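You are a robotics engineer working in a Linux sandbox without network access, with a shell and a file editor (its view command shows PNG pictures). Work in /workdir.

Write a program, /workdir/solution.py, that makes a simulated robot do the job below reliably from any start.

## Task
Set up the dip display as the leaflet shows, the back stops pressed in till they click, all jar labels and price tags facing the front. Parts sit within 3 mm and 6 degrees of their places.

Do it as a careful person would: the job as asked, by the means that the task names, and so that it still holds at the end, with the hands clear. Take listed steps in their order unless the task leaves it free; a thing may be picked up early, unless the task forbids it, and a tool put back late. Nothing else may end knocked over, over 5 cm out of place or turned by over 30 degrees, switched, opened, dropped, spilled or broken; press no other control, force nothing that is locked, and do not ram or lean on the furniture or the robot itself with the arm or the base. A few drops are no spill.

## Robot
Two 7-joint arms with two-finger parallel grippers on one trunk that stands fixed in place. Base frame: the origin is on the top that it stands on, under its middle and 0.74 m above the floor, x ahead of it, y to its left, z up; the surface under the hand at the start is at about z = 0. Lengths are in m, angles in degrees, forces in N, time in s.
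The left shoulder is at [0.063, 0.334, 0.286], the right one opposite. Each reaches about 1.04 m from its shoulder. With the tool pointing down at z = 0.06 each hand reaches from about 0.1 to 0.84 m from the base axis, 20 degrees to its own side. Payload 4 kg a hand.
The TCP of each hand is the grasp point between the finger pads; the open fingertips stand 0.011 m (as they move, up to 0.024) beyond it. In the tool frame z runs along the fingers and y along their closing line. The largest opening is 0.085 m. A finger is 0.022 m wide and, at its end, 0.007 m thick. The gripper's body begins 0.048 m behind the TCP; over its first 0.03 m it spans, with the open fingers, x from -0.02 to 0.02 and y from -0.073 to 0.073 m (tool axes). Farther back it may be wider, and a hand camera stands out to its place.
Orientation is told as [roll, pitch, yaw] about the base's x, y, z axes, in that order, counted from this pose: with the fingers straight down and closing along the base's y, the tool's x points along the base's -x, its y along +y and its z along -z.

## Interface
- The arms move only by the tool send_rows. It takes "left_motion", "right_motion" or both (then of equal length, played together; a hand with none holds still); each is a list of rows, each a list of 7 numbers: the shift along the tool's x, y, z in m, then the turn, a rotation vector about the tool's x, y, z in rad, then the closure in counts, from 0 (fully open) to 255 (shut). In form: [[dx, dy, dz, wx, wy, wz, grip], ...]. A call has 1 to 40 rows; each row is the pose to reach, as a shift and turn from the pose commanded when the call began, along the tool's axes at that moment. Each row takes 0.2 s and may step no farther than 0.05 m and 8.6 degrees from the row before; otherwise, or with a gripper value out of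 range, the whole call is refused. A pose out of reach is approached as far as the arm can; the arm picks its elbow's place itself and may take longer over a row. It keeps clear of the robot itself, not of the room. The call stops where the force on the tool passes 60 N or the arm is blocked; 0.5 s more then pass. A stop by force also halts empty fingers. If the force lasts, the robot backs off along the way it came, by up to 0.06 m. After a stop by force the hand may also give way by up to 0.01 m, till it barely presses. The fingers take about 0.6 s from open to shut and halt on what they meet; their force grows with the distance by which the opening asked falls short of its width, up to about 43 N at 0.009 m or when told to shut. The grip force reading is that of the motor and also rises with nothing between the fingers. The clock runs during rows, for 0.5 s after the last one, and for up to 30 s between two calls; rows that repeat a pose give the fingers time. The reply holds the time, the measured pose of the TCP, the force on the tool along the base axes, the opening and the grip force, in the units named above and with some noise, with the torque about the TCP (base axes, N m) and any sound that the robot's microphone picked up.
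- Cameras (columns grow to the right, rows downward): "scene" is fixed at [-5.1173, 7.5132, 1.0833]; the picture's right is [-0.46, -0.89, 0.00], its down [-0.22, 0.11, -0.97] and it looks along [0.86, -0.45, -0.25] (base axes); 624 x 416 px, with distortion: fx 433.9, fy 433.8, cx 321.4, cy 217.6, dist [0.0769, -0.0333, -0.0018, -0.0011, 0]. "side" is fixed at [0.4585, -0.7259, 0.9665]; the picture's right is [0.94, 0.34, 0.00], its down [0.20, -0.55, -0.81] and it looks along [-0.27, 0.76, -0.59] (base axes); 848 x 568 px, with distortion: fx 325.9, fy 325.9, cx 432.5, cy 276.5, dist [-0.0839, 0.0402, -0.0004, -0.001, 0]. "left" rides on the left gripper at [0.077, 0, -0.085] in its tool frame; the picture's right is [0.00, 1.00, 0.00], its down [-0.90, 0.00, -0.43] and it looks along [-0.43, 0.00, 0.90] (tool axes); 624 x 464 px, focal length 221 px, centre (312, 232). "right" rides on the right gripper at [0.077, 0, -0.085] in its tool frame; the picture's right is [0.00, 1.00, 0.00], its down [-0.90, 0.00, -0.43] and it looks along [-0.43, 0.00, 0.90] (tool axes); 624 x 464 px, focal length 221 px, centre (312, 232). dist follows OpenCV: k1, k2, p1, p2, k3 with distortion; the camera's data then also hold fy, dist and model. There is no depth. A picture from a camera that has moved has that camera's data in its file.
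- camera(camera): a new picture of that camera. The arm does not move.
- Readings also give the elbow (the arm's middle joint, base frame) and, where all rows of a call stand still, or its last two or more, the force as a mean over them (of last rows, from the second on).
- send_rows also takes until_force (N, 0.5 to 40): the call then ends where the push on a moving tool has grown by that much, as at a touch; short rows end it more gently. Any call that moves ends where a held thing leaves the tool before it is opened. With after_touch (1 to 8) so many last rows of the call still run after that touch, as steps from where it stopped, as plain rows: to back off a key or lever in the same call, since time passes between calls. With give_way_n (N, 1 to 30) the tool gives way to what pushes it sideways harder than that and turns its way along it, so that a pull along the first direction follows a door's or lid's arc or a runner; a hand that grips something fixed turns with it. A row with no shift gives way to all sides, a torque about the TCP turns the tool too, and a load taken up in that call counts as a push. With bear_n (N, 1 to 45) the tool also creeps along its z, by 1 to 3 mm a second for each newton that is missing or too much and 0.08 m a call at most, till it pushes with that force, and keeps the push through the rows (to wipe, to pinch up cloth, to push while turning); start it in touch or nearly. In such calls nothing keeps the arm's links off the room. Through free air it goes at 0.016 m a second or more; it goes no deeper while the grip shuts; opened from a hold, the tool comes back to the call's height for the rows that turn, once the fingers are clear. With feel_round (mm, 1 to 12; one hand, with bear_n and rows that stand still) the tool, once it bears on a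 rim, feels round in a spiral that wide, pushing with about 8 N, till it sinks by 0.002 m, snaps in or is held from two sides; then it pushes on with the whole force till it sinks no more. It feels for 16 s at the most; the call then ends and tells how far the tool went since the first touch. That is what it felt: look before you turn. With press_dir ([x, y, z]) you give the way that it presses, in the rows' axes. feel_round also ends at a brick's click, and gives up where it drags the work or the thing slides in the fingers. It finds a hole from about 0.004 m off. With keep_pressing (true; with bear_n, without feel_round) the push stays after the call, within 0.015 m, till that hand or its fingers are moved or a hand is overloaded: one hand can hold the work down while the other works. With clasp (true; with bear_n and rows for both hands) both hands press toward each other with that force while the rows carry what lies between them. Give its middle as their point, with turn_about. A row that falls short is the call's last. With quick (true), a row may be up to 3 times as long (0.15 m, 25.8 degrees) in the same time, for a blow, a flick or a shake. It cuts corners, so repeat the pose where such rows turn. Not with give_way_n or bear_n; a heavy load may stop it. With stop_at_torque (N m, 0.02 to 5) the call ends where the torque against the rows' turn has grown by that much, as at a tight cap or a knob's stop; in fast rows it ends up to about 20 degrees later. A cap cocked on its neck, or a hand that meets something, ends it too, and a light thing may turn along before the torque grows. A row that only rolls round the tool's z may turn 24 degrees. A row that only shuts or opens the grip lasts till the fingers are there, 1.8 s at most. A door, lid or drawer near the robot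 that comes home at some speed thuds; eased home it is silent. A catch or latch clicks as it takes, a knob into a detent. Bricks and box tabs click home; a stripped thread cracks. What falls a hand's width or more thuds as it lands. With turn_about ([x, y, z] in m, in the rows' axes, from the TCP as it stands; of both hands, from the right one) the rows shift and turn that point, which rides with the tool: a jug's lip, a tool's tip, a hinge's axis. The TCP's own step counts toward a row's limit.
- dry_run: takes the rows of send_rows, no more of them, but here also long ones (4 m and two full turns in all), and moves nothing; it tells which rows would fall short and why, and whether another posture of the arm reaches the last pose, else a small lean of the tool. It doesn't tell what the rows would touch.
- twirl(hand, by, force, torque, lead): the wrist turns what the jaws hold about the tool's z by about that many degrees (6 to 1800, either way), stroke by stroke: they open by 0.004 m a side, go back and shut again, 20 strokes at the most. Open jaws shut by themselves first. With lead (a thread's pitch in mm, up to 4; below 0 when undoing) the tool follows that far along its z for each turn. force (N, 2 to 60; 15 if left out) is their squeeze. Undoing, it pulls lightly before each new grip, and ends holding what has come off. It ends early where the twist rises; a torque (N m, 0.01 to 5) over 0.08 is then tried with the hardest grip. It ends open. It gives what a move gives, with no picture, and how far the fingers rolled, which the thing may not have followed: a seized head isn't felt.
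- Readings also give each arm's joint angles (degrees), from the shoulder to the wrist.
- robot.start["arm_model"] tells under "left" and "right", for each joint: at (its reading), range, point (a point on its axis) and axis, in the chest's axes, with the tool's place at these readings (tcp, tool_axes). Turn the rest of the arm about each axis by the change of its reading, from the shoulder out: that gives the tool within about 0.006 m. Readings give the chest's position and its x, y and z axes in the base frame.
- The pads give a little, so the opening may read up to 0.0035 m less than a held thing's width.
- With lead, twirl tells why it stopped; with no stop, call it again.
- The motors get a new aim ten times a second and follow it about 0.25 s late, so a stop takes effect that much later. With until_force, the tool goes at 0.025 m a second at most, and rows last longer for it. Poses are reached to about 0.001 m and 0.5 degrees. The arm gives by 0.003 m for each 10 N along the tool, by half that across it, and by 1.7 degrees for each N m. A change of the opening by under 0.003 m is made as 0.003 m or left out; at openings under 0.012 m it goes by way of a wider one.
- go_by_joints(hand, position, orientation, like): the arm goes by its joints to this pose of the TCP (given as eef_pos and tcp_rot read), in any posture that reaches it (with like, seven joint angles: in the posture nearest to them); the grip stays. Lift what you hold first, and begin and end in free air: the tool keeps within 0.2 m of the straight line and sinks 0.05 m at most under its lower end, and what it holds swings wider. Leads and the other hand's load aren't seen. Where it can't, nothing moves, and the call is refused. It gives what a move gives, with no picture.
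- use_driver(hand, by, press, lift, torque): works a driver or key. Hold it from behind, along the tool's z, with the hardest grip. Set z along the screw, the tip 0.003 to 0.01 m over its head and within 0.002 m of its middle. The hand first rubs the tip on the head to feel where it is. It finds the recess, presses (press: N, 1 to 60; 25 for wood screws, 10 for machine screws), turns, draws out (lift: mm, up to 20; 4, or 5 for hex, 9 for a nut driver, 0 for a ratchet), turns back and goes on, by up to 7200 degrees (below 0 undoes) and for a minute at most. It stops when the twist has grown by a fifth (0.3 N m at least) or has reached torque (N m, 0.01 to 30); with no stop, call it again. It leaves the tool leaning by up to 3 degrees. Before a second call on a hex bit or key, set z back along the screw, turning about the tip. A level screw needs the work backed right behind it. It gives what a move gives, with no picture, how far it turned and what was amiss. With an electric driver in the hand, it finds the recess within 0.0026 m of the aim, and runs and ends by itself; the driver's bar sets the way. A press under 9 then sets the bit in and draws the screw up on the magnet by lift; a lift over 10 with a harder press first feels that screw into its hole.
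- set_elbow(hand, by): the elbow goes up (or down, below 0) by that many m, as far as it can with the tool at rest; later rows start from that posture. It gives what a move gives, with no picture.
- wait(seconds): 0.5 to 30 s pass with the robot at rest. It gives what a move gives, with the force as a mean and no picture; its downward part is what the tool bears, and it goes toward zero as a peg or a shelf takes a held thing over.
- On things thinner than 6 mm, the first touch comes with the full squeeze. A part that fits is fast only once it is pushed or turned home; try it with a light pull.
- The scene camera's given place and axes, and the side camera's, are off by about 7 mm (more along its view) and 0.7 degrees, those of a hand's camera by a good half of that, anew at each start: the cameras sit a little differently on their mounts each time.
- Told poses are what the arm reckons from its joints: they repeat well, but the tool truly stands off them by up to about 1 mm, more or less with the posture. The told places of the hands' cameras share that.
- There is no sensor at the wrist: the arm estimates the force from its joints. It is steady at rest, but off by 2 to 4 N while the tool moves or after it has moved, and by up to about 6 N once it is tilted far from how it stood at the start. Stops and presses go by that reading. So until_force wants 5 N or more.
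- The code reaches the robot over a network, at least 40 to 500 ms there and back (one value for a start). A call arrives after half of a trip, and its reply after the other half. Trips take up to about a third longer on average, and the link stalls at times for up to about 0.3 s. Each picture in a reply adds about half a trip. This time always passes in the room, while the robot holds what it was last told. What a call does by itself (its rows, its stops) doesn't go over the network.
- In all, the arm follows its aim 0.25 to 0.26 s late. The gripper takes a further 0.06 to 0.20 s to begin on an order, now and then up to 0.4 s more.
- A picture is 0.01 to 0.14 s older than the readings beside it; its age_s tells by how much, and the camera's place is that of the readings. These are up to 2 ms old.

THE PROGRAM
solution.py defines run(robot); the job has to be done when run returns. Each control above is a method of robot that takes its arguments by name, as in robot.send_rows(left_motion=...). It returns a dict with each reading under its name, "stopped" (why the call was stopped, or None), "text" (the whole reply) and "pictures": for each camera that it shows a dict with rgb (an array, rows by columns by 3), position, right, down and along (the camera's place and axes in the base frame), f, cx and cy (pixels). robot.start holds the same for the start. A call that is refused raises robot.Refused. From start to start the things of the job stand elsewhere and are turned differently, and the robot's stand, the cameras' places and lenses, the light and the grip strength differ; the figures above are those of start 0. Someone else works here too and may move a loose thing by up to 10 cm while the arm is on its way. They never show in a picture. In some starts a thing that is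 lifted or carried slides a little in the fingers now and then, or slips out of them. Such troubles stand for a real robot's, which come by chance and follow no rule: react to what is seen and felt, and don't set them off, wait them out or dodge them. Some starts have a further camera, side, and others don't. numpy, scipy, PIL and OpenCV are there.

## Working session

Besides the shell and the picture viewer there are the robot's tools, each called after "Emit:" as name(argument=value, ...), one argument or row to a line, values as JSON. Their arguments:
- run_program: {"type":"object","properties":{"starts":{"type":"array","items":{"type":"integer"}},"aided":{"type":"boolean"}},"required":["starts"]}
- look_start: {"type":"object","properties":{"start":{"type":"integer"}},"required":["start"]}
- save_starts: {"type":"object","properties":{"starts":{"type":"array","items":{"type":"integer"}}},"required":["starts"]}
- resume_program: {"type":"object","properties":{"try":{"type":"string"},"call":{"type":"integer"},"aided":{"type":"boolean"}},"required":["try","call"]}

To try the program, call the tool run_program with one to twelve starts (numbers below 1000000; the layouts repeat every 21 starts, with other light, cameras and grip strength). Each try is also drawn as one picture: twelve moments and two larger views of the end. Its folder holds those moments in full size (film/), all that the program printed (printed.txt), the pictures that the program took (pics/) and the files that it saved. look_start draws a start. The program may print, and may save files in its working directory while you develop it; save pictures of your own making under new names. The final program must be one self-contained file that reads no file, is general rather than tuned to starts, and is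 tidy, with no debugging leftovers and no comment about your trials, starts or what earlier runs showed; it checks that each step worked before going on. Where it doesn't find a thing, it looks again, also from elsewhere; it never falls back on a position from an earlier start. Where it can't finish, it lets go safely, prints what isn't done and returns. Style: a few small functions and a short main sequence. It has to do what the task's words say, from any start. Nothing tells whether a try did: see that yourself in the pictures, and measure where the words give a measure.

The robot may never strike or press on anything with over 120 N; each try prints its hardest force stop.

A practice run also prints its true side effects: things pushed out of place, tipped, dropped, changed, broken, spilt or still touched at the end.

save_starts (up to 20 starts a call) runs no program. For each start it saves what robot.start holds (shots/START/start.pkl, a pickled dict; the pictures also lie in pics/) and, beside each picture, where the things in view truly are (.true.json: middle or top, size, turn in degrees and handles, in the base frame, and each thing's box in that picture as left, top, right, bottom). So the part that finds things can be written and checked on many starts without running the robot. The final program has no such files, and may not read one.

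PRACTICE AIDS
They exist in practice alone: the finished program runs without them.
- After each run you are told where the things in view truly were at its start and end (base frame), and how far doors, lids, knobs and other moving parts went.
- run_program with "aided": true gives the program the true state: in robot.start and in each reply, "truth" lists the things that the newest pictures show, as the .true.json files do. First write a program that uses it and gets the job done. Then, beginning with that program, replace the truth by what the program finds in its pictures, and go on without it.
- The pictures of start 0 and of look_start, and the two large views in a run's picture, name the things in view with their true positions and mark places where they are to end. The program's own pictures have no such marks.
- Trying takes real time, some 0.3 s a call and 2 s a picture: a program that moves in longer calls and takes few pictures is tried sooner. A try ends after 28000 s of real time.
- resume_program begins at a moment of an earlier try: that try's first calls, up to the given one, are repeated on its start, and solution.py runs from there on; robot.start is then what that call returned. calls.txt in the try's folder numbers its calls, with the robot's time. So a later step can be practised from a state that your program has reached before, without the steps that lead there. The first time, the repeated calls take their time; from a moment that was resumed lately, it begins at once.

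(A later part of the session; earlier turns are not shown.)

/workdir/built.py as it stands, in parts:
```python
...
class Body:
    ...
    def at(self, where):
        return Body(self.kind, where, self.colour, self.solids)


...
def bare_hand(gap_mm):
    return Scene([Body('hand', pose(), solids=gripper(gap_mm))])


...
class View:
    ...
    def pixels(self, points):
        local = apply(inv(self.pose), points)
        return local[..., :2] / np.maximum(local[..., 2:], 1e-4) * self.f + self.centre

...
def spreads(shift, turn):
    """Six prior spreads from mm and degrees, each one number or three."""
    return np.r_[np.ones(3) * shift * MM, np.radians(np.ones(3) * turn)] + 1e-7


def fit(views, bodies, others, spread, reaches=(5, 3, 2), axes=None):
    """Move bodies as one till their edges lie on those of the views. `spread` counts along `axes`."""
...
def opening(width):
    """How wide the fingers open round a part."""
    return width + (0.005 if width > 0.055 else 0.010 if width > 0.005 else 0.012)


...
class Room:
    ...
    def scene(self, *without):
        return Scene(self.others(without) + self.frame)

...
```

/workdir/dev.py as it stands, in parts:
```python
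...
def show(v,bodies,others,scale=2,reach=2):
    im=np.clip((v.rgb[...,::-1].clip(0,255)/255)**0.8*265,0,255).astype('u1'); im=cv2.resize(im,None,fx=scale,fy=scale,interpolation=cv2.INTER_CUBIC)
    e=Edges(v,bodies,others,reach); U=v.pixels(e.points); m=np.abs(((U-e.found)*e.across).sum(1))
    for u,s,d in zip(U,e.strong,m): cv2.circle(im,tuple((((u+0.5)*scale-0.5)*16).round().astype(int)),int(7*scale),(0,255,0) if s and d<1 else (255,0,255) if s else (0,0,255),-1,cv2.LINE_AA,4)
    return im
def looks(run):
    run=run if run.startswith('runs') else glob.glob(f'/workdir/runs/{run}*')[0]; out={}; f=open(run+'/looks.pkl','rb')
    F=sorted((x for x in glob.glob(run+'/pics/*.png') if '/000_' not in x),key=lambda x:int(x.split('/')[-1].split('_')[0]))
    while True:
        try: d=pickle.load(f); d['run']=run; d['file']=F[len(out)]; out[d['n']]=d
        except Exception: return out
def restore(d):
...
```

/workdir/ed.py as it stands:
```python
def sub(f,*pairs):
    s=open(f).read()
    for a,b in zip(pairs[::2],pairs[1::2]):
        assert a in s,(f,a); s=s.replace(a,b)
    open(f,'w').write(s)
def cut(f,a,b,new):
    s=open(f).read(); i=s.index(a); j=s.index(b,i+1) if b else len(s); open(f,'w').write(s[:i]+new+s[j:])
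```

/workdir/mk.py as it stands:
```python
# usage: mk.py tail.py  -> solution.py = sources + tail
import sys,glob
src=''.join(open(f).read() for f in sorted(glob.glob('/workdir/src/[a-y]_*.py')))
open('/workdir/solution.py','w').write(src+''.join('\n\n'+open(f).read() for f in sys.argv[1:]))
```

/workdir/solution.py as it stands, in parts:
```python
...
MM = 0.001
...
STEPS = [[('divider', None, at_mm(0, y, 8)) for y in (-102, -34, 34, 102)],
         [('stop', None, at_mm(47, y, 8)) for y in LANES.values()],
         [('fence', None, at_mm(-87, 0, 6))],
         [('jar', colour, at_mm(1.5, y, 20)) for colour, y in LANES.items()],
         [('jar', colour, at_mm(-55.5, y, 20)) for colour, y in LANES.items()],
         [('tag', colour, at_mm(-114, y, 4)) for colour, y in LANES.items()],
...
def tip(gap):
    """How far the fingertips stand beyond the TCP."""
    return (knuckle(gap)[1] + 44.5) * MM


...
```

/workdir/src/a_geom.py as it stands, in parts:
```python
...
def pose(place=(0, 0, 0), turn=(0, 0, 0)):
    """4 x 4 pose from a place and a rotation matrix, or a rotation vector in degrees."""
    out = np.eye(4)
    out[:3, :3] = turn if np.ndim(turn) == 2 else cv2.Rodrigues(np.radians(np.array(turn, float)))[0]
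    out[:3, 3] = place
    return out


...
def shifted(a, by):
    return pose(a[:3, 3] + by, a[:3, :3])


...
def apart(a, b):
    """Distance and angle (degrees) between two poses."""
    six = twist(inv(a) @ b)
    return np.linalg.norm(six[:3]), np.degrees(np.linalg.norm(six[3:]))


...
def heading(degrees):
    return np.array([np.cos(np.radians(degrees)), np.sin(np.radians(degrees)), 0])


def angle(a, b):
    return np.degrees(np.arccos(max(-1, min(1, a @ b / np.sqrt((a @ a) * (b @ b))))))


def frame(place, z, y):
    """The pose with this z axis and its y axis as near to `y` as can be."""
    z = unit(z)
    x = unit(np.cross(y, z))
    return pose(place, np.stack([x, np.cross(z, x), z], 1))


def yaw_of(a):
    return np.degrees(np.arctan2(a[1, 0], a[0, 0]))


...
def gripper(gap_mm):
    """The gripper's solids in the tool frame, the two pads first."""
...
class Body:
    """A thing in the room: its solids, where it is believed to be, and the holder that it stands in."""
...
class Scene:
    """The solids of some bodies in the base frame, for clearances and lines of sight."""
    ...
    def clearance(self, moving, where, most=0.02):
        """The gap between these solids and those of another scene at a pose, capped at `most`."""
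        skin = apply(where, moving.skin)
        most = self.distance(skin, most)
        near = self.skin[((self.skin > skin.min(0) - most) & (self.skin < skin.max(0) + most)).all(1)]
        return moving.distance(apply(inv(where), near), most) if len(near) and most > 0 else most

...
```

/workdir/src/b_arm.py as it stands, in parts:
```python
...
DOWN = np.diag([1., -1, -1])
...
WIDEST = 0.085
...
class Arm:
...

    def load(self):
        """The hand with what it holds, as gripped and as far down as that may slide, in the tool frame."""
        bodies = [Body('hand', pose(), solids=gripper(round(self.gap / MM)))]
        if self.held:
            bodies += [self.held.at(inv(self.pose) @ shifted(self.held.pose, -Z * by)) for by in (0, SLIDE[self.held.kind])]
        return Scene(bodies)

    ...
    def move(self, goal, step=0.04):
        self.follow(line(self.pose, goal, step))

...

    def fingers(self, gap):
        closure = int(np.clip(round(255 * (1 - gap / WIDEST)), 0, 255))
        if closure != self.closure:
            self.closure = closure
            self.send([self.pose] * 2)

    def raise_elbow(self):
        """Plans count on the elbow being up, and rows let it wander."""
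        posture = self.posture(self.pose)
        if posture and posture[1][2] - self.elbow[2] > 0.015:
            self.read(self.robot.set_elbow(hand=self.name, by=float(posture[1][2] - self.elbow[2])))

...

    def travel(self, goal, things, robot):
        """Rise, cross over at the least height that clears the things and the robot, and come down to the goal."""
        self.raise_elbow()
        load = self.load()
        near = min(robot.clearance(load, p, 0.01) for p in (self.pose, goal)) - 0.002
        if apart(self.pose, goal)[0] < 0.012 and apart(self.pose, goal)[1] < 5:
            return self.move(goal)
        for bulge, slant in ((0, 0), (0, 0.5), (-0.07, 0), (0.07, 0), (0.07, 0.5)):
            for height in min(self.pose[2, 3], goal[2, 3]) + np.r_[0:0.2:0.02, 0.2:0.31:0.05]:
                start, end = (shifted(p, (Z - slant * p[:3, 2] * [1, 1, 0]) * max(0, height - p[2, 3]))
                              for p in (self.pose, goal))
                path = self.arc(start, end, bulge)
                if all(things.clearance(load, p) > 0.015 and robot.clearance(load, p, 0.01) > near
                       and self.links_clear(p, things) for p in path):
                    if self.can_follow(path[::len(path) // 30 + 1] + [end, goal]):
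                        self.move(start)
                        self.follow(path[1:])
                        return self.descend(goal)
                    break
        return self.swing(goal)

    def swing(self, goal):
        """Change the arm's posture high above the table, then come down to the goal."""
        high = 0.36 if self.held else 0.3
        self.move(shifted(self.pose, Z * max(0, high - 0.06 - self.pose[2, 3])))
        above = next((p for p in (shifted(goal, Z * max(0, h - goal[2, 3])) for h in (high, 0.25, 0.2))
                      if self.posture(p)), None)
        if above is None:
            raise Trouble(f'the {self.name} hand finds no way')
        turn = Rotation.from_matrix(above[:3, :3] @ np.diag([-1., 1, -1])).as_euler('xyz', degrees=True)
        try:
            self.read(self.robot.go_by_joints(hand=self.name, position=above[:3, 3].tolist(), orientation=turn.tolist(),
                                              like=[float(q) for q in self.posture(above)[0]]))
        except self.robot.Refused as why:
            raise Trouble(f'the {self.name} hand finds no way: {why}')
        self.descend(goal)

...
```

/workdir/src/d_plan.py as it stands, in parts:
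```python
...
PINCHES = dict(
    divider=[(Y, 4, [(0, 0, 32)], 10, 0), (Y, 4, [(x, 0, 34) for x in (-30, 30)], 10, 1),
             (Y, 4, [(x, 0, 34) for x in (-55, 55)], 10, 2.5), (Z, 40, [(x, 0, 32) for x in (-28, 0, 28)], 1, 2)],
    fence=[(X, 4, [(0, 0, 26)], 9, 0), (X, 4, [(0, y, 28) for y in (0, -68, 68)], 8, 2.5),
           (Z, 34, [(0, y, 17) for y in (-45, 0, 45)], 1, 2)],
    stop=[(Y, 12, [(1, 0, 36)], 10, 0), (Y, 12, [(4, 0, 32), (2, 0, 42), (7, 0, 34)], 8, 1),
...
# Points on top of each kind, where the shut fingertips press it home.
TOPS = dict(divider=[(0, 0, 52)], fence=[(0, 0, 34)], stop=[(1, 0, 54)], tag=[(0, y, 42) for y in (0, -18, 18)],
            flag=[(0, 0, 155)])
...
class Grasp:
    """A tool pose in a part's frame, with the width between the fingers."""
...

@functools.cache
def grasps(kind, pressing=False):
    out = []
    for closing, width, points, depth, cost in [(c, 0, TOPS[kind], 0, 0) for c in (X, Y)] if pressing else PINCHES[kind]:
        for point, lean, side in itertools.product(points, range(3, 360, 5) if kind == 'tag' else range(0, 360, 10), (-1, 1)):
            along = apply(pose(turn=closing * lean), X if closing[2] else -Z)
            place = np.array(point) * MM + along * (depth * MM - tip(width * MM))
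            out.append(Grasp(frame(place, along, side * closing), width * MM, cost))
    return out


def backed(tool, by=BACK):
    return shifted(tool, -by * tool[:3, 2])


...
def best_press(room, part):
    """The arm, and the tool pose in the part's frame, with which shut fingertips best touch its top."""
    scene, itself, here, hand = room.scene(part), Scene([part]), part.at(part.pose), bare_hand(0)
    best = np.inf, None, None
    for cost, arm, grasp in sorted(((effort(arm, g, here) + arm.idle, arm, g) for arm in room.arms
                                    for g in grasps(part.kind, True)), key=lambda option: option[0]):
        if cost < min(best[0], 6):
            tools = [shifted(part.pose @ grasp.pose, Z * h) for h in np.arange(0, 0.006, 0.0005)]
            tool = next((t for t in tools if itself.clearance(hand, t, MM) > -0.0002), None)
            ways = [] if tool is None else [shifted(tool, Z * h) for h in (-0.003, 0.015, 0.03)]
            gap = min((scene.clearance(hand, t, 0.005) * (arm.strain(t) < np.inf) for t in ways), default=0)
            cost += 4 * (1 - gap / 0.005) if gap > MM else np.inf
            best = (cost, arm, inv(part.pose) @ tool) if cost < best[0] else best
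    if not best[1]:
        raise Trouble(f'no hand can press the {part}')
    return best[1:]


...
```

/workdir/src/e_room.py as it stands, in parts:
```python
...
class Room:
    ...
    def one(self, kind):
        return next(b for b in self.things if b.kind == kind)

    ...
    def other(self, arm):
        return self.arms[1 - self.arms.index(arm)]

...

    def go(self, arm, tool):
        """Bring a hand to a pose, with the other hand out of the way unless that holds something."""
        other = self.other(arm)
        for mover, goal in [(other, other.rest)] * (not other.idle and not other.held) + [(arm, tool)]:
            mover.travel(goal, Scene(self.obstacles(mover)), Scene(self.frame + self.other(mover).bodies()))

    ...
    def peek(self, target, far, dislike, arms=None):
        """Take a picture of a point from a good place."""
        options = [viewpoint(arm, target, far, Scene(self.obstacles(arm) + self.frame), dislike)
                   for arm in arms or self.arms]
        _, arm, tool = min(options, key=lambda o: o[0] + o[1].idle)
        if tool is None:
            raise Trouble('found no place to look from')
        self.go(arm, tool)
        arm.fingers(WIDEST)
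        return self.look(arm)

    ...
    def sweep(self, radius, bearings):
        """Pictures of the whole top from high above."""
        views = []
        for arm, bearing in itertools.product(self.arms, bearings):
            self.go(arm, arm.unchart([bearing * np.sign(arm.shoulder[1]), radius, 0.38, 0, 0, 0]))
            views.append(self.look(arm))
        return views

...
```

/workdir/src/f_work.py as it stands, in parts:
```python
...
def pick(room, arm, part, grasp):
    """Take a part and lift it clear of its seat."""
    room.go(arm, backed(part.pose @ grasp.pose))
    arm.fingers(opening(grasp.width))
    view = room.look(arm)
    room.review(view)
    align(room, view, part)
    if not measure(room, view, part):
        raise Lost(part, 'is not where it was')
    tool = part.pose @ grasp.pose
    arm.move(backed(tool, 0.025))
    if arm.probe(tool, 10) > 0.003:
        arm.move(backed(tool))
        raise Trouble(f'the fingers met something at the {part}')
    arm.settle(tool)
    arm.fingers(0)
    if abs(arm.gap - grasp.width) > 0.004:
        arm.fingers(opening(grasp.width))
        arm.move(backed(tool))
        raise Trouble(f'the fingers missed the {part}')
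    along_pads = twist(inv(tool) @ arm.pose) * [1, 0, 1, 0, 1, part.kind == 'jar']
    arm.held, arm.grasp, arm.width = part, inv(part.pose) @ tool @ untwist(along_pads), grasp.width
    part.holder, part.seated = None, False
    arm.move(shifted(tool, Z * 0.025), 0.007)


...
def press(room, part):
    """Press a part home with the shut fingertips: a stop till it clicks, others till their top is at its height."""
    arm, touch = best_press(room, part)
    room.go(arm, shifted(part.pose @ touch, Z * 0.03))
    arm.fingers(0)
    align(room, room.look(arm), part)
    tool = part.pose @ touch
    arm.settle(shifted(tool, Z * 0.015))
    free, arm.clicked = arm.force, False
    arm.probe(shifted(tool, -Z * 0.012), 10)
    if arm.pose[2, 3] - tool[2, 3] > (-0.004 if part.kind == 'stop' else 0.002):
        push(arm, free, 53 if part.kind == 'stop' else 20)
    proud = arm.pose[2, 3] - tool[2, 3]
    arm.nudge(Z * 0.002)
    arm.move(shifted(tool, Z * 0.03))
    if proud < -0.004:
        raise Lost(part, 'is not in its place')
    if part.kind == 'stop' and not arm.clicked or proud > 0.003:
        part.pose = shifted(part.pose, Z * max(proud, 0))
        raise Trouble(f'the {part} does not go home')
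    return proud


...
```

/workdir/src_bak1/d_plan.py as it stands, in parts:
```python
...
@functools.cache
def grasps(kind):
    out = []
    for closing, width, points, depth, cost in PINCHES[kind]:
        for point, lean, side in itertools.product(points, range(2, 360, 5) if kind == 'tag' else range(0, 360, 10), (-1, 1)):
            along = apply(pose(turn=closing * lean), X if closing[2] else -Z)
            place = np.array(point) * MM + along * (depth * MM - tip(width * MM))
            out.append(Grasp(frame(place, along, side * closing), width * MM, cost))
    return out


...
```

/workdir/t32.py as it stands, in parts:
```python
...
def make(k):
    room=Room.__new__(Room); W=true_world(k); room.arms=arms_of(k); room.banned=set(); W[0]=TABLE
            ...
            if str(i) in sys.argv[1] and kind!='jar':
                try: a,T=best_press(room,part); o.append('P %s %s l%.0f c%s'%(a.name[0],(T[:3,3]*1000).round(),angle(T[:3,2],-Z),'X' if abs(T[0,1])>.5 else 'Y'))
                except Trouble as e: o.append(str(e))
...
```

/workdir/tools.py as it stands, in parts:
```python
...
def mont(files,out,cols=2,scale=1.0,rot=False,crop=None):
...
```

```bash
cd /workdir; python - <<'E'
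from ed import *
sub('src/d_plan.py',"def grasps(kind, pressing=False):","def grasps(kind):",
"[(c, 0, TOPS[kind], 0, 0) for c in (X, Y)] if pressing else PINCHES[kind]","PINCHES[kind]",
"def backed(tool",'''@functools.cache
def presses(kind):
    leans = [Z * 0] + [heading(a) * lean for a in range(0, 360, 45) for lean in (12, 24, 34)]
    return [Grasp(pose(np.array(point) * MM, lean) @ pose(Z * tip(0), Z * yaw) @ pose(turn=DOWN), 0, 0)
            for point, lean, yaw in itertools.product(TOPS[kind], leans, range(0, 360, 45))]


def backed(tool''',
"grasps(part.kind, True)","presses(part.kind)","np.arange(0, 0.006, 0.0005)","np.arange(0, 0.008, 0.0005)","(0, -18, 18)","(0, -20, 20)")
sub('t32.py',"""'P %s %s l%.0f c%s'%(a.name[0],(T[:3,3]*1000).round(),angle(T[:3,2],-Z),'X' if abs(T[0,1])>.5 else 'Y')""","""'P %s %s l%.0f y%.0f g%.1f'%(a.name[0],(T[:3,3]*1000).round(),angle(T[:3,2],-Z),yaw_of(T),1000*room.scene(part).clearance(bare_hand(0),shifted(part.pose@T,-Z*.003)))""")
E
cat > t37.py <<'E'
from t32 import *
for k in (1,5,12,0):
    room=make(k); base=room.one('base').pose
    room.things=[b for b in room.things if b.kind in('table','base','backdrop')]
    for st in STEPS:
        for kind,c,p in st:
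            part=Body(kind,base@p,c); room.things.append(part)
            if kind=='jar': continue
            t=time.time()
            try: a,T=best_press(room,part); print(k,part,a.name[0],(T[:3,3]*1000).round(),'l%.0f y%.0f g%.1f'%(angle(T[:3,2],-Z),yaw_of(T),1000*room.scene(part).clearance(bare_hand(0),shifted(part.pose@T,-Z*.003))),'%.1fs'%(time.time()-t),end=' | ')
            except Trouble as e: print(e,end=' | ')
    print()
E
OMP_NUM_THREADS=1 python t37.py
```

```text
1 divider l [ 0.  5. 76.] l12 y-0 g20.0 0.1s | 1 divider l [ 0.  5. 76.] l12 y-0 g20.0 0.1s | 1 divider l [ 0.  0. 76.] l0 y0 g20.0 0.1s | 1 divider l [ 0.  0. 76.] l0 y0 g20.0 0.1s | 1 stop l [ 1.  0. 78.] l0 y0 g19.0 0.1s | 1 stop l [ 1.  5. 79.] l12 y-0 g16.0 0.1s | 1 stop r [ 6.  0. 78.] l12 y0 g19.0 0.0s | 1 fence l [ 0.  0. 58.] l0 y0 g10.5 0.1s | 1 red tag l [ 0.  0. 66.] l0 y0 g14.0 0.2s | 1 yellow tag l [ 4.  4. 67.] l12 y-1 g10.2 0.2s | 1 green tag l [ 7. 27. 67.] l24 y-3 g4.2 1.6s | 1 flag r [  0.   0. 179.] l0 y0 g20.0 0.1s | 
5 divider r [ 0.  0. 76.] l0 y0 g20.0 0.1s | 5 divider r [ 0.  0. 76.] l0 y0 g20.0 0.1s | 5 divider r [ 0. -5. 76.] l12 y0 g20.0 0.1s | 5 divider r [ 0. -5. 76.] l12 y0 g20.0 0.0s | 5 stop l [ 6.  0. 78.] l12 y0 g19.0 0.1s | 5 stop r [ 1. -5. 79.] l12 y0 g16.0 0.1s | 5 stop r [ 1.  0. 78.] l0 y0 g19.0 0.1s | 5 fence r [ 0.  0. 58.] l0 y0 g10.3 0.1s | 5 red tag r [  7. -27.  67.] l24 y3 g4.2 1.5s | 5 yellow tag r [ 0. -5. 67.] l12 y0 g8.8 0.2s | 5 green tag r [ 0.  0. 66.] l0 y0 g14.0 0.2s | 5 flag l [  0.   0. 179.] l0 y0 g20.0 0.1s | 
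12 divider r [ 5.  0. 78.] l12 y0 g20.0 0.1s | 12 divider l [ 0.  5. 76.] l12 y-0 g20.0 0.1s | 12 divider l [ 0.  0. 76.] l0 y0 g20.0 0.1s | 12 divider l [ 0.  0. 76.] l0 y0 g20.0 0.1s | 12 stop l [ 1.  0. 78.] l0 y0 g19.0 0.1s | 12 stop r [ 1.  0. 78.] l0 y0 g19.0 0.1s | 12 stop r [ 6.  0. 78.] l12 y0 g19.0 0.1s | 12 fence l [ 0.  0. 58.] l0 y0 g17.0 0.1s | 12 red tag l [ 0.  0. 66.] l0 y0 g14.0 0.2s | 12 yellow tag l [ 0.  0. 66.] l0 y0 g14.0 0.2s | 12 green tag l [ 0. 20. 66.] l0 y0 g7.0 0.1s | 12 flag r [  0.   0. 179.] l0 y0 g20.0 0.1s | 
0 divider l [ 0.  0. 76.] l0 y0 g20.0 0.1s | 0 divider l [ 0.  0. 76.] l0 y0 g20.0 0.1s | 0 divider r [ 0.  0. 76.] l0 y0 g20.0 0.1s | 0 divider r [ 0.  0. 76.] l0 y0 g20.0 0.1s | 0 stop l [ 1.  0. 78.] l0 y0 g19.0 0.1s | 0 stop l [ 1.  0. 78.] l0 y0 g19.0 0.1s | 0 stop l [ 1.  0. 78.] l0 y0 g19.0 0.1s | 0 fence r [ 0.  0. 58.] l0 y0 g17.0 0.1s | 0 red tag r [ 0.  0. 66.] l0 y0 g14.0 0.2s | 0 yellow tag r [ 0.  0. 66.] l0 y0 g14.0 0.2s | 0 green tag r [ 0.  0. 66.] l0 y0 g14.0 0.2s | 0 flag l [  0.   0. 179.] l0 y0 g20.0 0.1s | 
```

```bash
cd /workdir; python - <<'E'
from ed import *
sub('src/b_arm.py',
'''    def load(self):
        """The hand with what it holds, as gripped and as far down as that may slide, in the tool frame."""
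        bodies = [Body('hand', pose(), solids=gripper(round(self.gap / MM)))]
''','''    def load(self, gap):
        """The hand at its opening and another, with what it holds and as far down as that may slide; tool frame."""
        bodies = [Body('hand', pose(), solids=gripper(mm)) for mm in {round(self.gap / MM), round((gap or self.gap) / MM)}]
''',
'''    def fingers(self, gap):
        closure = int(np.clip(round(255 * (1 - gap / WIDEST)), 0, 255))
''','''    def fingers(self, gap):
        closure = self.closure if gap is None else int(np.clip(round(255 * (1 - gap / WIDEST)), 0, 255))
''',
'''    def travel(self, goal, things, robot):
        """Rise, cross over at the least height that clears the things and the robot, and come down to the goal."""
        self.raise_elbow()
        load = self.load()
        near = min(robot.clearance(load, p, 0.01) for p in (self.pose, goal)) - 0.002
        if apart(self.pose, goal)[0] < 0.012 and apart(self.pose, goal)[1] < 5:
            return self.move(goal)
''','''    def travel(self, goal, gap, things, robot):
        """Rise, set the fingers, cross at the least height that clears the things and the robot, and come down."""
        self.raise_elbow()
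        load = self.load(gap)
        near = min(robot.clearance(load, p, 0.01) for p in (self.pose, goal)) - 0.002
        if apart(self.pose, goal)[0] < 0.012 and apart(self.pose, goal)[1] < 5:
            self.move(goal)
            return self.fingers(gap)
''',
'''                        self.move(start)
                        self.follow''','''                        self.move(start)
                        self.fingers(gap)
                        self.follow''',
"return self.swing(goal)","return self.swing(goal, gap)",
"def swing(self, goal):","def swing(self, goal, gap):",
"        above = next((p for p","        self.fingers(gap)\n        above = next((p for p",
"round((gap or self.gap) / MM)","round((self.gap if gap is None else gap) / MM)")
sub('src/e_room.py',
"def go(self, arm, tool):","def go(self, arm, tool, gap=None):",
'"""Bring a hand to a pose, with','"""Bring a hand to a pose and opening, with',
'''        for mover, goal in [(other, other.rest)] * (not other.idle and not other.held) + [(arm, tool)]:
            mover.travel(goal, Scene(''','''        for mover, *goal in [(other, other.rest, WIDEST)] * (not other.idle and not other.held) + [(arm, tool, gap)]:
            mover.travel(*goal, Scene(''',
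'''        self.go(arm, tool)
        arm.fingers(WIDEST)
''','''        self.go(arm, tool, WIDEST)
''',
"radius, 0.38, 0, 0, 0]))","radius, 0.38, 0, 0, 0]), WIDEST)")
sub('src/f_work.py',
'''    room.go(arm, backed(part.pose @ grasp.pose))
    arm.fingers(opening(grasp.width))
''','''    room.go(arm, backed(part.pose @ grasp.pose), opening(grasp.width))
''',
'''    room.go(arm, shifted(part.pose @ touch, Z * 0.03))
    arm.fingers(0)
''','''    room.go(arm, shifted(part.pose @ touch, Z * 0.03), 0)
''')
E
python mk.py tail_log.py; python -c "import dev"
```

```text
(no output)
```

Emit:
run_program(
  starts=[22,26,45],
  aided=true,
)

```text
start 22: the program ran to its end; ended at 1223 s after 783 calls; force stops 0; side effects: dips tag1 is still touched; picture: runs/018_start22/film.png
truly, at the start (base frame, m): red price tag middle [0.068, -0.484, 0.026], turned -83.0 degrees; red bean curd jar middle [0.285, -0.545, 0.037], turned -130.0 degrees; red bean curd jar middle [0.437, -0.655, 0.037], turned -21.0 degrees; yellow price tag middle [0.078, -0.559, 0.026], turned -83.0 degrees; yellow sesame dip jar middle [0.268, -0.642, 0.037], turned -74.0 degrees; yellow sesame dip jar middle [0.389, -0.426, 0.037], turned -88.0 degrees; green price tag middle [0.088, -0.633, 0.026], turned -83.0 degrees; green chive dip jar middle [0.258, -0.45, 0.037], turned -31.0 degrees; green chive dip jar middle [0.44, -0.558, 0.037], turned -126.0 degrees; offer flag middle [0.159, -0.675, 0.083], turned 7.0 degrees; back stop middle [0.133, -0.476, 0.037], turned -83.0 degrees; back stop middle [0.143, -0.55, 0.037], turned -83.0 degrees; back stop middle [0.152, -0.624, 0.037], turned -83.0 degrees; leaflet middle [0.555, -0.2, 0.133], turned -85.0 degrees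; shelf fittings carton middle [0.605, 0.19, 0.065], turned -88.0 degrees; tag holder middle [0.114, -0.564, 0.009], turned -83.0 degrees
truly, at the end (base frame, m): red bean curd jar middle [0.242, -0.183, 0.057], turned -89.0 degrees; red bean curd jar middle [0.185, -0.184, 0.057], turned -90.0 degrees; yellow price tag middle [0.359, 0.245, 0.239], turned -30.0 degrees; yellow sesame dip jar middle [0.185, -0.251, 0.057], turned -93.0 degrees; yellow sesame dip jar middle [0.388, -0.427, 0.037], turned -86.0 degrees; green price tag middle [0.36, 0.24, 0.021], turned -29.0 degrees; green chive dip jar middle [0.242, -0.319, 0.057], turned -92.0 degrees; green chive dip jar middle [0.185, -0.319, 0.057], turned -91.0 degrees; shelf fittings carton middle [0.605, 0.19, 0.065], turned -88.0 degrees; fence holder middle [0.208, 0.029, 0.01], turned -63.0 degrees
the yellow jar has slipped out of the fingers
the red jar is 2 mm out of place
the left hand finds no way: it found no way there; nothing moved
the green tag has slipped out of the fingers
the right hand did not get through: out of reach
Not done: the right hand did not get through: out of reach
END

start 26: the program ran to its end; ended at 737 s after 634 calls; force stops 0; side effects: none; picture: runs/018_start26/film.png
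truly, at the start (base frame, m): lane divider middle [0.241, 0.549, 0.034], turned -80.0 degrees; lane divider middle [0.248, 0.514, 0.034], turned -80.0 degrees; lane divider middle [0.254, 0.478, 0.034], turned -80.0 degrees; lane divider middle [0.26, 0.443, 0.034], turned -80.0 degrees; front fence middle [0.235, 0.585, 0.023], turned 10.0 degrees; red bean curd jar middle [0.285, -0.045, 0.037], turned -130.0 degrees; red bean curd jar middle [0.388, -0.138, 0.037], turned -55.0 degrees; yellow sesame dip jar middle [0.293, -0.142, 0.037], turned -62.0 degrees; yellow sesame dip jar middle [0.387, 0.115, 0.037], turned -131.0 degrees; green chive dip jar middle [0.288, 0.048, 0.037], turned -16.0 degrees; green chive dip jar middle [0.417, -0.029, 0.037], turned -99.0 degrees; offer flag middle [0.156, -0.163, 0.083], turned -10.0 degrees; back stop middle [0.19, 0.035, 0.037], turned -100.0 degrees; back stop middle [0.178, -0.039, 0.037], turned -100.0 degrees; back stop middle [0.165, -0.112, 0.037], turned -100.0 degrees; fence holder middle [0.248, 0.514, 0.01], turned -80.0 degrees
truly, at the end (base frame, m): lane divider middle [0.24, 0.284, 0.034], turned -90.0 degrees; lane divider middle [0.24, 0.352, 0.034], turned -90.0 degrees; lane divider middle [0.24, 0.216, 0.034], turned -90.0 degrees; lane divider middle [0.24, 0.148, 0.034], turned -90.0 degrees; front fence middle [0.153, 0.25, 0.023], turned -90.0 degrees; red price tag middle [0.126, 0.047, 0.026], turned -100.0 degrees; red bean curd jar middle [0.243, 0.317, 0.057], turned -90.0 degrees; red bean curd jar middle [0.388, -0.138, 0.037], turned -55.0 degrees; yellow price tag middle [0.114, -0.027, 0.026], turned -100.0 degrees; yellow sesame dip jar middle [0.293, -0.142, 0.037], turned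 -62.0 degrees; yellow sesame dip jar middle [0.387, 0.115, 0.037], turned -131.0 degrees; green price tag middle [0.101, -0.101, 0.026], turned -100.0 degrees; green chive dip jar middle [0.288, 0.048, 0.037], turned -16.0 degrees; green chive dip jar middle [0.417, -0.029, 0.037], turned -99.0 degrees; offer flag middle [0.156, -0.163, 0.083], turned -10.0 degrees; back stop middle [0.287, 0.318, 0.039], turned -90.0 degrees
Not done: the jar is not in its place
END t=737 cpu=81 calls=634

start 45: the program ran to its end; ended at 1029 s after 737 calls; force stops 0; side effects: none; picture: runs/018_start45/film.png
truly, at the start (base frame, m): lane divider middle [0.187, 0.523, 0.034], turned -91.0 degrees; lane divider middle [0.186, 0.487, 0.034], turned -91.0 degrees; lane divider middle [0.186, 0.451, 0.034], turned -91.0 degrees; lane divider middle [0.185, 0.415, 0.034], turned -91.0 degrees; front fence middle [0.188, 0.559, 0.023], turned -1.0 degrees; red price tag middle [0.14, -0.054, 0.026], turned -83.0 degrees; red bean curd jar middle [0.335, -0.095, 0.037], turned -130.0 degrees; red bean curd jar middle [0.492, -0.192, 0.037], turned -49.0 degrees; yellow price tag middle [0.149, -0.128, 0.026], turned -83.0 degrees; yellow sesame dip jar middle [0.339, -0.229, 0.037], turned -32.0 degrees; yellow sesame dip jar middle [0.42, -0.01, 0.037], turned -105.0 degrees; green price tag middle [0.158, -0.203, 0.026], turned -83.0 degrees; green chive dip jar middle [0.326, -0.008, 0.037], turned -33.0 degrees; green chive dip jar middle [0.42, -0.095, 0.037], turned -130.0 degrees; offer flag middle [0.229, -0.246, 0.083], turned 7.0 degrees; back stop middle [0.205, -0.046, 0.037], turned -83.0 degrees
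truly, at the end (base frame, m): lane divider middle [0.29, 0.302, 0.034], turned -90.0 degrees; lane divider middle [0.29, 0.234, 0.034], turned -90.0 degrees; lane divider middle [0.29, 0.166, 0.034], turned -90.0 degrees; lane divider middle [0.29, 0.098, 0.034], turned -90.0 degrees; front fence middle [0.203, 0.2, 0.023], turned -90.0 degrees; red price tag middle [0.176, 0.268, 0.026], turned -90.0 degrees; red bean curd jar middle [0.293, 0.267, 0.057], turned -91.0 degrees; red bean curd jar middle [0.234, 0.269, 0.057], turned -90.0 degrees; yellow price tag middle [0.176, 0.2, 0.026], turned -90.0 degrees; yellow sesame dip jar middle [0.291, 0.2, 0.057], turned -88.0 degrees; green price tag middle [0.176, 0.132, 0.026], turned -90.0 degrees; green chive dip jar middle [0.292, 0.131, 0.057], turned -88.0 degrees; green chive dip jar middle [0.235, 0.132, 0.057], turned -90.0 degrees; offer flag middle [0.367, 0.2, 0.084], turned 90.0 degrees; back stop middle [0.337, 0.268, 0.039], turned -90.0 degrees; back stop middle [0.337, 0.2, 0.039], turned -90.0 degrees
END t=1029 cpu=57 calls=737
```

```bash
cd /workdir; for s in 22 26 45; do echo == $s; grep -E "^the |Not done|^END|= press" runs/018_start$s/log.txt | cut -c1-200 | tr '\n' '|'; echo; done; awk '/install.*jar/{f=1} f' runs/018_start26/log.txt | cut -c1-300 | head -70
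```

```text
== 22
 = press  -> -0.000949 (0.2s)| = press  -> -0.0005 (0.3s)| = press  -> -0.000384 (0.2s)| = press  -> -0.000697 (0.2s)| = press  -> 0.00189 (0.3s)| = press  -> 0.0015 (0.3s)| = press  -> -0.000305 (0.3s)|the yellow jar has slipped out of the fingers|the red jar is 2 mm out of place|the left hand finds no way: it found no way there; nothing moved|the green tag has slipped out of the fingers|the right hand did not get through: out of reach|Not done: the right hand did not get through: out of reach|END t=1223 cpu=141 calls=781|
== 26
 = press  -> -0.00144 (0.2s)| = press  -> -0.00124 (0.2s)| = press  -> -0.00181 (0.3s)| = press  -> -0.00161 (0.3s)| = press  -> 0.00127 (0.3s)| = press  -> 0.00185 (0.3s)| = press  -> -0.000632 (0.6s)|Not done: the jar is not in its place|END t=737 cpu=81 calls=634|
== 45
 = press  -> -0.00162 (0.3s)| = press  -> -0.000989 (0.3s)| = press  -> -0.000849 (0.3s)| = press  -> -0.000976 (0.2s)| = press  -> 0.00206 (0.3s)| = press  -> 0.00184 (0.3s)| = press  -> -0.0011 (0.3s)| = press  -> 0.00153 (0.3s)| = press  -> 0.00127 (0.4s)| = press  -> 0.000562 (0.4s)| = press  -> 0.000548 (0.3s)|END t=1029 cpu=57 calls=737|
> install #364 t=468 jar red [ 1.5 68.  20. ]/0.0
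  look #370 right (peek) red jar true-est [ 0.2 -0.2  0. ] yaw -39.3 tilt 0
 = face red jar@[284.8 -44.8  -0. ]/-1 -> None (0.9s)
 = next_move red jar@[284.8 -44.8  -0. ]/-41 [241.2 318.3  18.7]/-0.0 -> 0.736 red jar@[284.8 -44.8  -0. ]/-41 right grasp(w46 [ 0.  0. 83.] lean0) [241.2 318.3  18.7]/-0.0 (0.5s)
 > pick #370 t=476 right red jar@[284.8 -44.8  -0. ]/-41 grasp(w46 [ 0.  0. 83.] lean0)
  look #375 right (pick) red jar true-est [ 0.2 -0.2  0. ] yaw 0.7 tilt 0
  = align red jar@[284.8 -44.8  -0. ]/-41 -> [ 0.   0.2 -1.3]/-0.0 (0.0s)
  = measure red jar@[284.8 -44.6  -1.3]/-41 -> red jar@[284.8 -44.6  -1.3]/-41 (0.0s)
      #377 t=483 send_rows right 10 [284.3 -44.6  82. ] F [0.6, 0.1, 0.9] gap 0.0561  
 > put #382 t=489 right [241.2 318.3  18.7]/-0.0
  = release right [241.2 318.3  18.7]/-0.0 -> [241.2 318.3  18.7]/-0.0 (0.0s)
      #386 t=495 send_rows right 12 [242.8 318.  175.5] F [1.0, 0.5, -2.3] gap 0.0456  
  look #387 right (put) red jar* true-est [0.5 0.  1.8] yaw 1.1 tilt 0
  = align base@[239.6 250.3  -1.4]/-0 -> [ 0.1 -0.2 -0.5]/0.0 (0.2s)
  = release right [241.1 318.2  18.7]/0.0 -> [241.1 318.2  18.7]/0.0 (0.0s)
      #391 t=503 send_rows right 15 [241.5 319.5 101.3] F [0.5, 0.1, -2.6] gap 0.0456 stopped in row 17 (right hand): touch 
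      #393 t=505 send_rows right 10 [240.7 318.7 101.6] F [-0.3, 1.3, -2.8] gap 0.0456 stopped in row 3 (right hand): touch 
      #395 t=507 send_rows right 10 [241.7 317.4 101.7] F [0.3, 0.0, -2.8] gap 0.0456 stopped in row 3 (right hand): touch 
 look #398 right (bring) red jar true-est [ 1.9 -1.2  1.3] yaw -0.0 tilt 0
  = align base@[239.6 250.2  -1.3]/0 -> [-0.   0.6 -0.1]/-0.0 (0.2s)
  = measure red jar@[241.1 318.7  18.7]/0 -> red jar@[241.7 318.4  18.7]/0 (0.0s)
 = inspect red jar@[241.1 318.2  18.7]/0 -> 0.00065 (0.3s)
 look #403 right (peek) red jar true-est [ 1.9 -1.7  1.3] yaw -0.0 tilt 0
> install #403 t=516 jar yellow [ 1.5  0.  20. ]/0.0
  look #407 right (peek) yellow jar true-est [ 0.3 -0.1  0. ] yaw -40.5 tilt 0
  look #411 right (peek) yellow jar true-est [ 0.3 -0.1  0. ] yaw -40.5 tilt 0
  look #415 right (peek) yellow jar true-est [ 0.3 -0.1  0. ] yaw -40.5 tilt 0
  look #419 right (peek) yellow jar true-est [ 0.3 -0.1  0. ] yaw -40.5 tilt 0
  look #423 right (peek) yellow jar true-est [ 0.3 -0.1  0. ] yaw 50.5 tilt 0
  look #427 right (peek) yellow jar true-est [ 0.3 -0.1  0. ] yaw 50.5 tilt 0
  look #431 right (peek) yellow jar true-est [ 0.3 -0.1  0. ] yaw 50.5 tilt 0
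  look #440 left (peek) yellow jar true-est [ 0.3 -0.1  0. ] yaw 50.5 tilt 0
 !! face: Trouble cannot make out the label of the yellow jar
cannot make out the label of the yellow jar
  look #444 left (peek) yellow jar true-est [ 0.3 -0.1  0. ] yaw 50.5 tilt 0
  look #448 left (peek) yellow jar true-est [ 0.3 -0.1  0. ] yaw 50.5 tilt 0
  look #452 left (peek) yellow jar true-est [ 0.3 -0.1  0. ] yaw 50.5 tilt 0
  look #456 left (peek) yellow jar true-est [ 0.3 -0.1  0. ] yaw 50.5 tilt 0
  look #460 left (peek) yellow jar true-est [ 0.3 -0.1  0. ] yaw 50.5 tilt 0
  look #464 left (peek) yellow jar true-est [ 0.3 -0.1  0. ] yaw 50.5 tilt 0
  look #468 left (peek) yellow jar true-est [ 0.3 -0.1  0. ] yaw 50.5 tilt 0
  look #472 left (peek) yellow jar true-est [ 0.3 -0.1  0. ] yaw 50.5 tilt 0
 !! face: Trouble cannot make out the label of the yellow jar
cannot make out the label of the yellow jar
  look #476 left (peek) yellow jar true-est [ 0.3 -0.1  0. ] yaw 50.5 tilt 0
  look #480 left (peek) yellow jar true-est [ 0.3 -0.1  0. ] yaw 50.5 tilt 0
  look #484 left (peek) yellow jar true-est [ 0.3 -0.1  0. ] yaw 50.5 tilt 0
  look #488 left (peek) yellow jar true-est [ 0.3 -0.1  0. ] yaw 50.5 tilt 0
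  look #492 left (peek) yellow jar true-est [ 0.3 -0.1  0. ] yaw 50.5 tilt 0
  look #496 left (peek) yellow jar true-est [ 0.3 -0.1  0. ] yaw 50.5 tilt 0
  look #500 left (peek) yellow jar true-est [ 0.3 -0.1  0. ] yaw 50.5 tilt 0
  look #504 left (peek) yellow jar true-est [ 0.3 -0.1  0. ] yaw 50.5 tilt 0
 !! face: Trouble cannot make out the label of the yellow jar
cannot make out the label of the yellow jar
  look #508 left (peek) yellow jar true-est [ 0.3 -0.1  0. ] yaw 50.5 tilt 0
  look #512 left (peek) yellow jar true-est [ 0.3 -0.1  0. ] yaw 50.5 tilt 0
  look #516 left (peek) yellow jar true-est [ 0.3 -0.1  0. ] yaw 50.5 tilt 0
  look #520 left (peek) yellow jar true-est [ 0.3 -0.1  0. ] yaw 50.5 tilt 0
  look #524 left (peek) yellow jar true-est [ 0.3 -0.1  0. ] yaw 50.5 tilt 0
  look #528 left (peek) yellow jar true-est [ 0.3 -0.1  0. ] yaw 50.5 tilt 0
  look #532 left (peek) yellow jar true-est [ 0.3 -0.1  0. ] yaw 50.5 tilt 0
  look #536 left (peek) yellow jar true-est [ 0.3 -0.1  0. ] yaw 50.5 tilt 0
 !! face: Trouble cannot make out the label of the yellow jar
cannot make out the label of the yellow jar
  look #540 left (peek) yellow jar true-est [ 0.3 -0.1  0. ] yaw 50.5 tilt 0
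  look #544 left (peek) yellow jar true-est [ 0.3 -0.1  0. ] yaw 50.5 tilt 0
  look #548 left (peek) yellow jar true-est [ 0.3 -0.1  0. ] yaw 50.5 tilt 0
  look #552 left (peek) yellow jar true-est [ 0.3 -0.1  0. ] yaw 50.5 tilt 0
  look #556 left (peek) yellow jar true-est [ 0.3 -0.1  0. ] yaw 50.5 tilt 0
  look #560 left (peek) yellow jar true-est [ 0.3 -0.1  0. ] yaw 50.5 tilt 0
```

```bash
cd /workdir; cat > t38.py <<'E'
from dev import *
L=looks('018_start26'); ims=[]
for n in (407,411,415,419,423,427,431,440):
    v,W,_=restore(L[n]); jar=min((b for b in W if b.kind=='jar' and b.colour=='yellow'),key=lambda b:np.linalg.norm(b.pose[:2,3]-[.293,-.142]))
    jar=[b for b in W if b.kind=='jar' and b.colour=='yellow']; 
    for j in jar:
        t=j.at(j.pose); o=[b for b in W if b is not j]; s,c=fit([v],[t],o,spreads((3,3,0),0),(7,4,2)); print(n,(j.pose[:3,3]*1000).round(),'%.2f %d'%(s,c),'%.2f'%apart(v.pose,j.pose)[0],end=' | ')
    print()
    j=min(jar,key=lambda j:np.linalg.norm(v.pixels(j.pose[:3,3])-v.centre-[0,40])); u=v.pixels(j.pose[:3,3]+Z*.04).astype(int); im=show(v,[j],[b for b in W if b is not j],3); x,y=max(0,u[0]-60)*3,max(0,u[1]-60)*3; ims.append(im[y:y+360,x:x+360])
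mont(ims,'m1.png',4)
E
OMP_NUM_THREADS=1 python t38.py
```

```text
407 [387. 115.  -0.] 0.94 16 0.27 | 407 [ 292. -141.   -0.] 1.00 21 0.38 | 
411 [387. 115.  -0.] 1.00 15 0.27 | 411 [ 292. -141.   -0.] 0.00 0 0.34 | 
415 [387. 115.  -0.] 1.00 24 0.27 | 415 [ 292. -141.   -0.] 0.00 0 0.42 | 
419 [387. 115.  -0.] 0.90 31 0.27 | 419 [ 292. -141.   -0.] 0.64 14 0.46 | 
423 [387. 115.  -0.] 1.00 15 0.27 | 423 [ 292. -141.   -0.] 0.00 0 0.29 | 
427 [387. 115.  -0.] 0.94 16 0.35 | 427 [ 292. -141.   -0.] 0.93 54 0.34 | 
431 [387. 115.  -0.] 1.00 15 0.35 | 431 [ 292. -141.   -0.] 0.98 56 0.39 | 
440 [387. 115.  -0.] 1.00 22 0.27 | 440 [ 292. -141.   -0.] 0.67 9 0.25 | 
```

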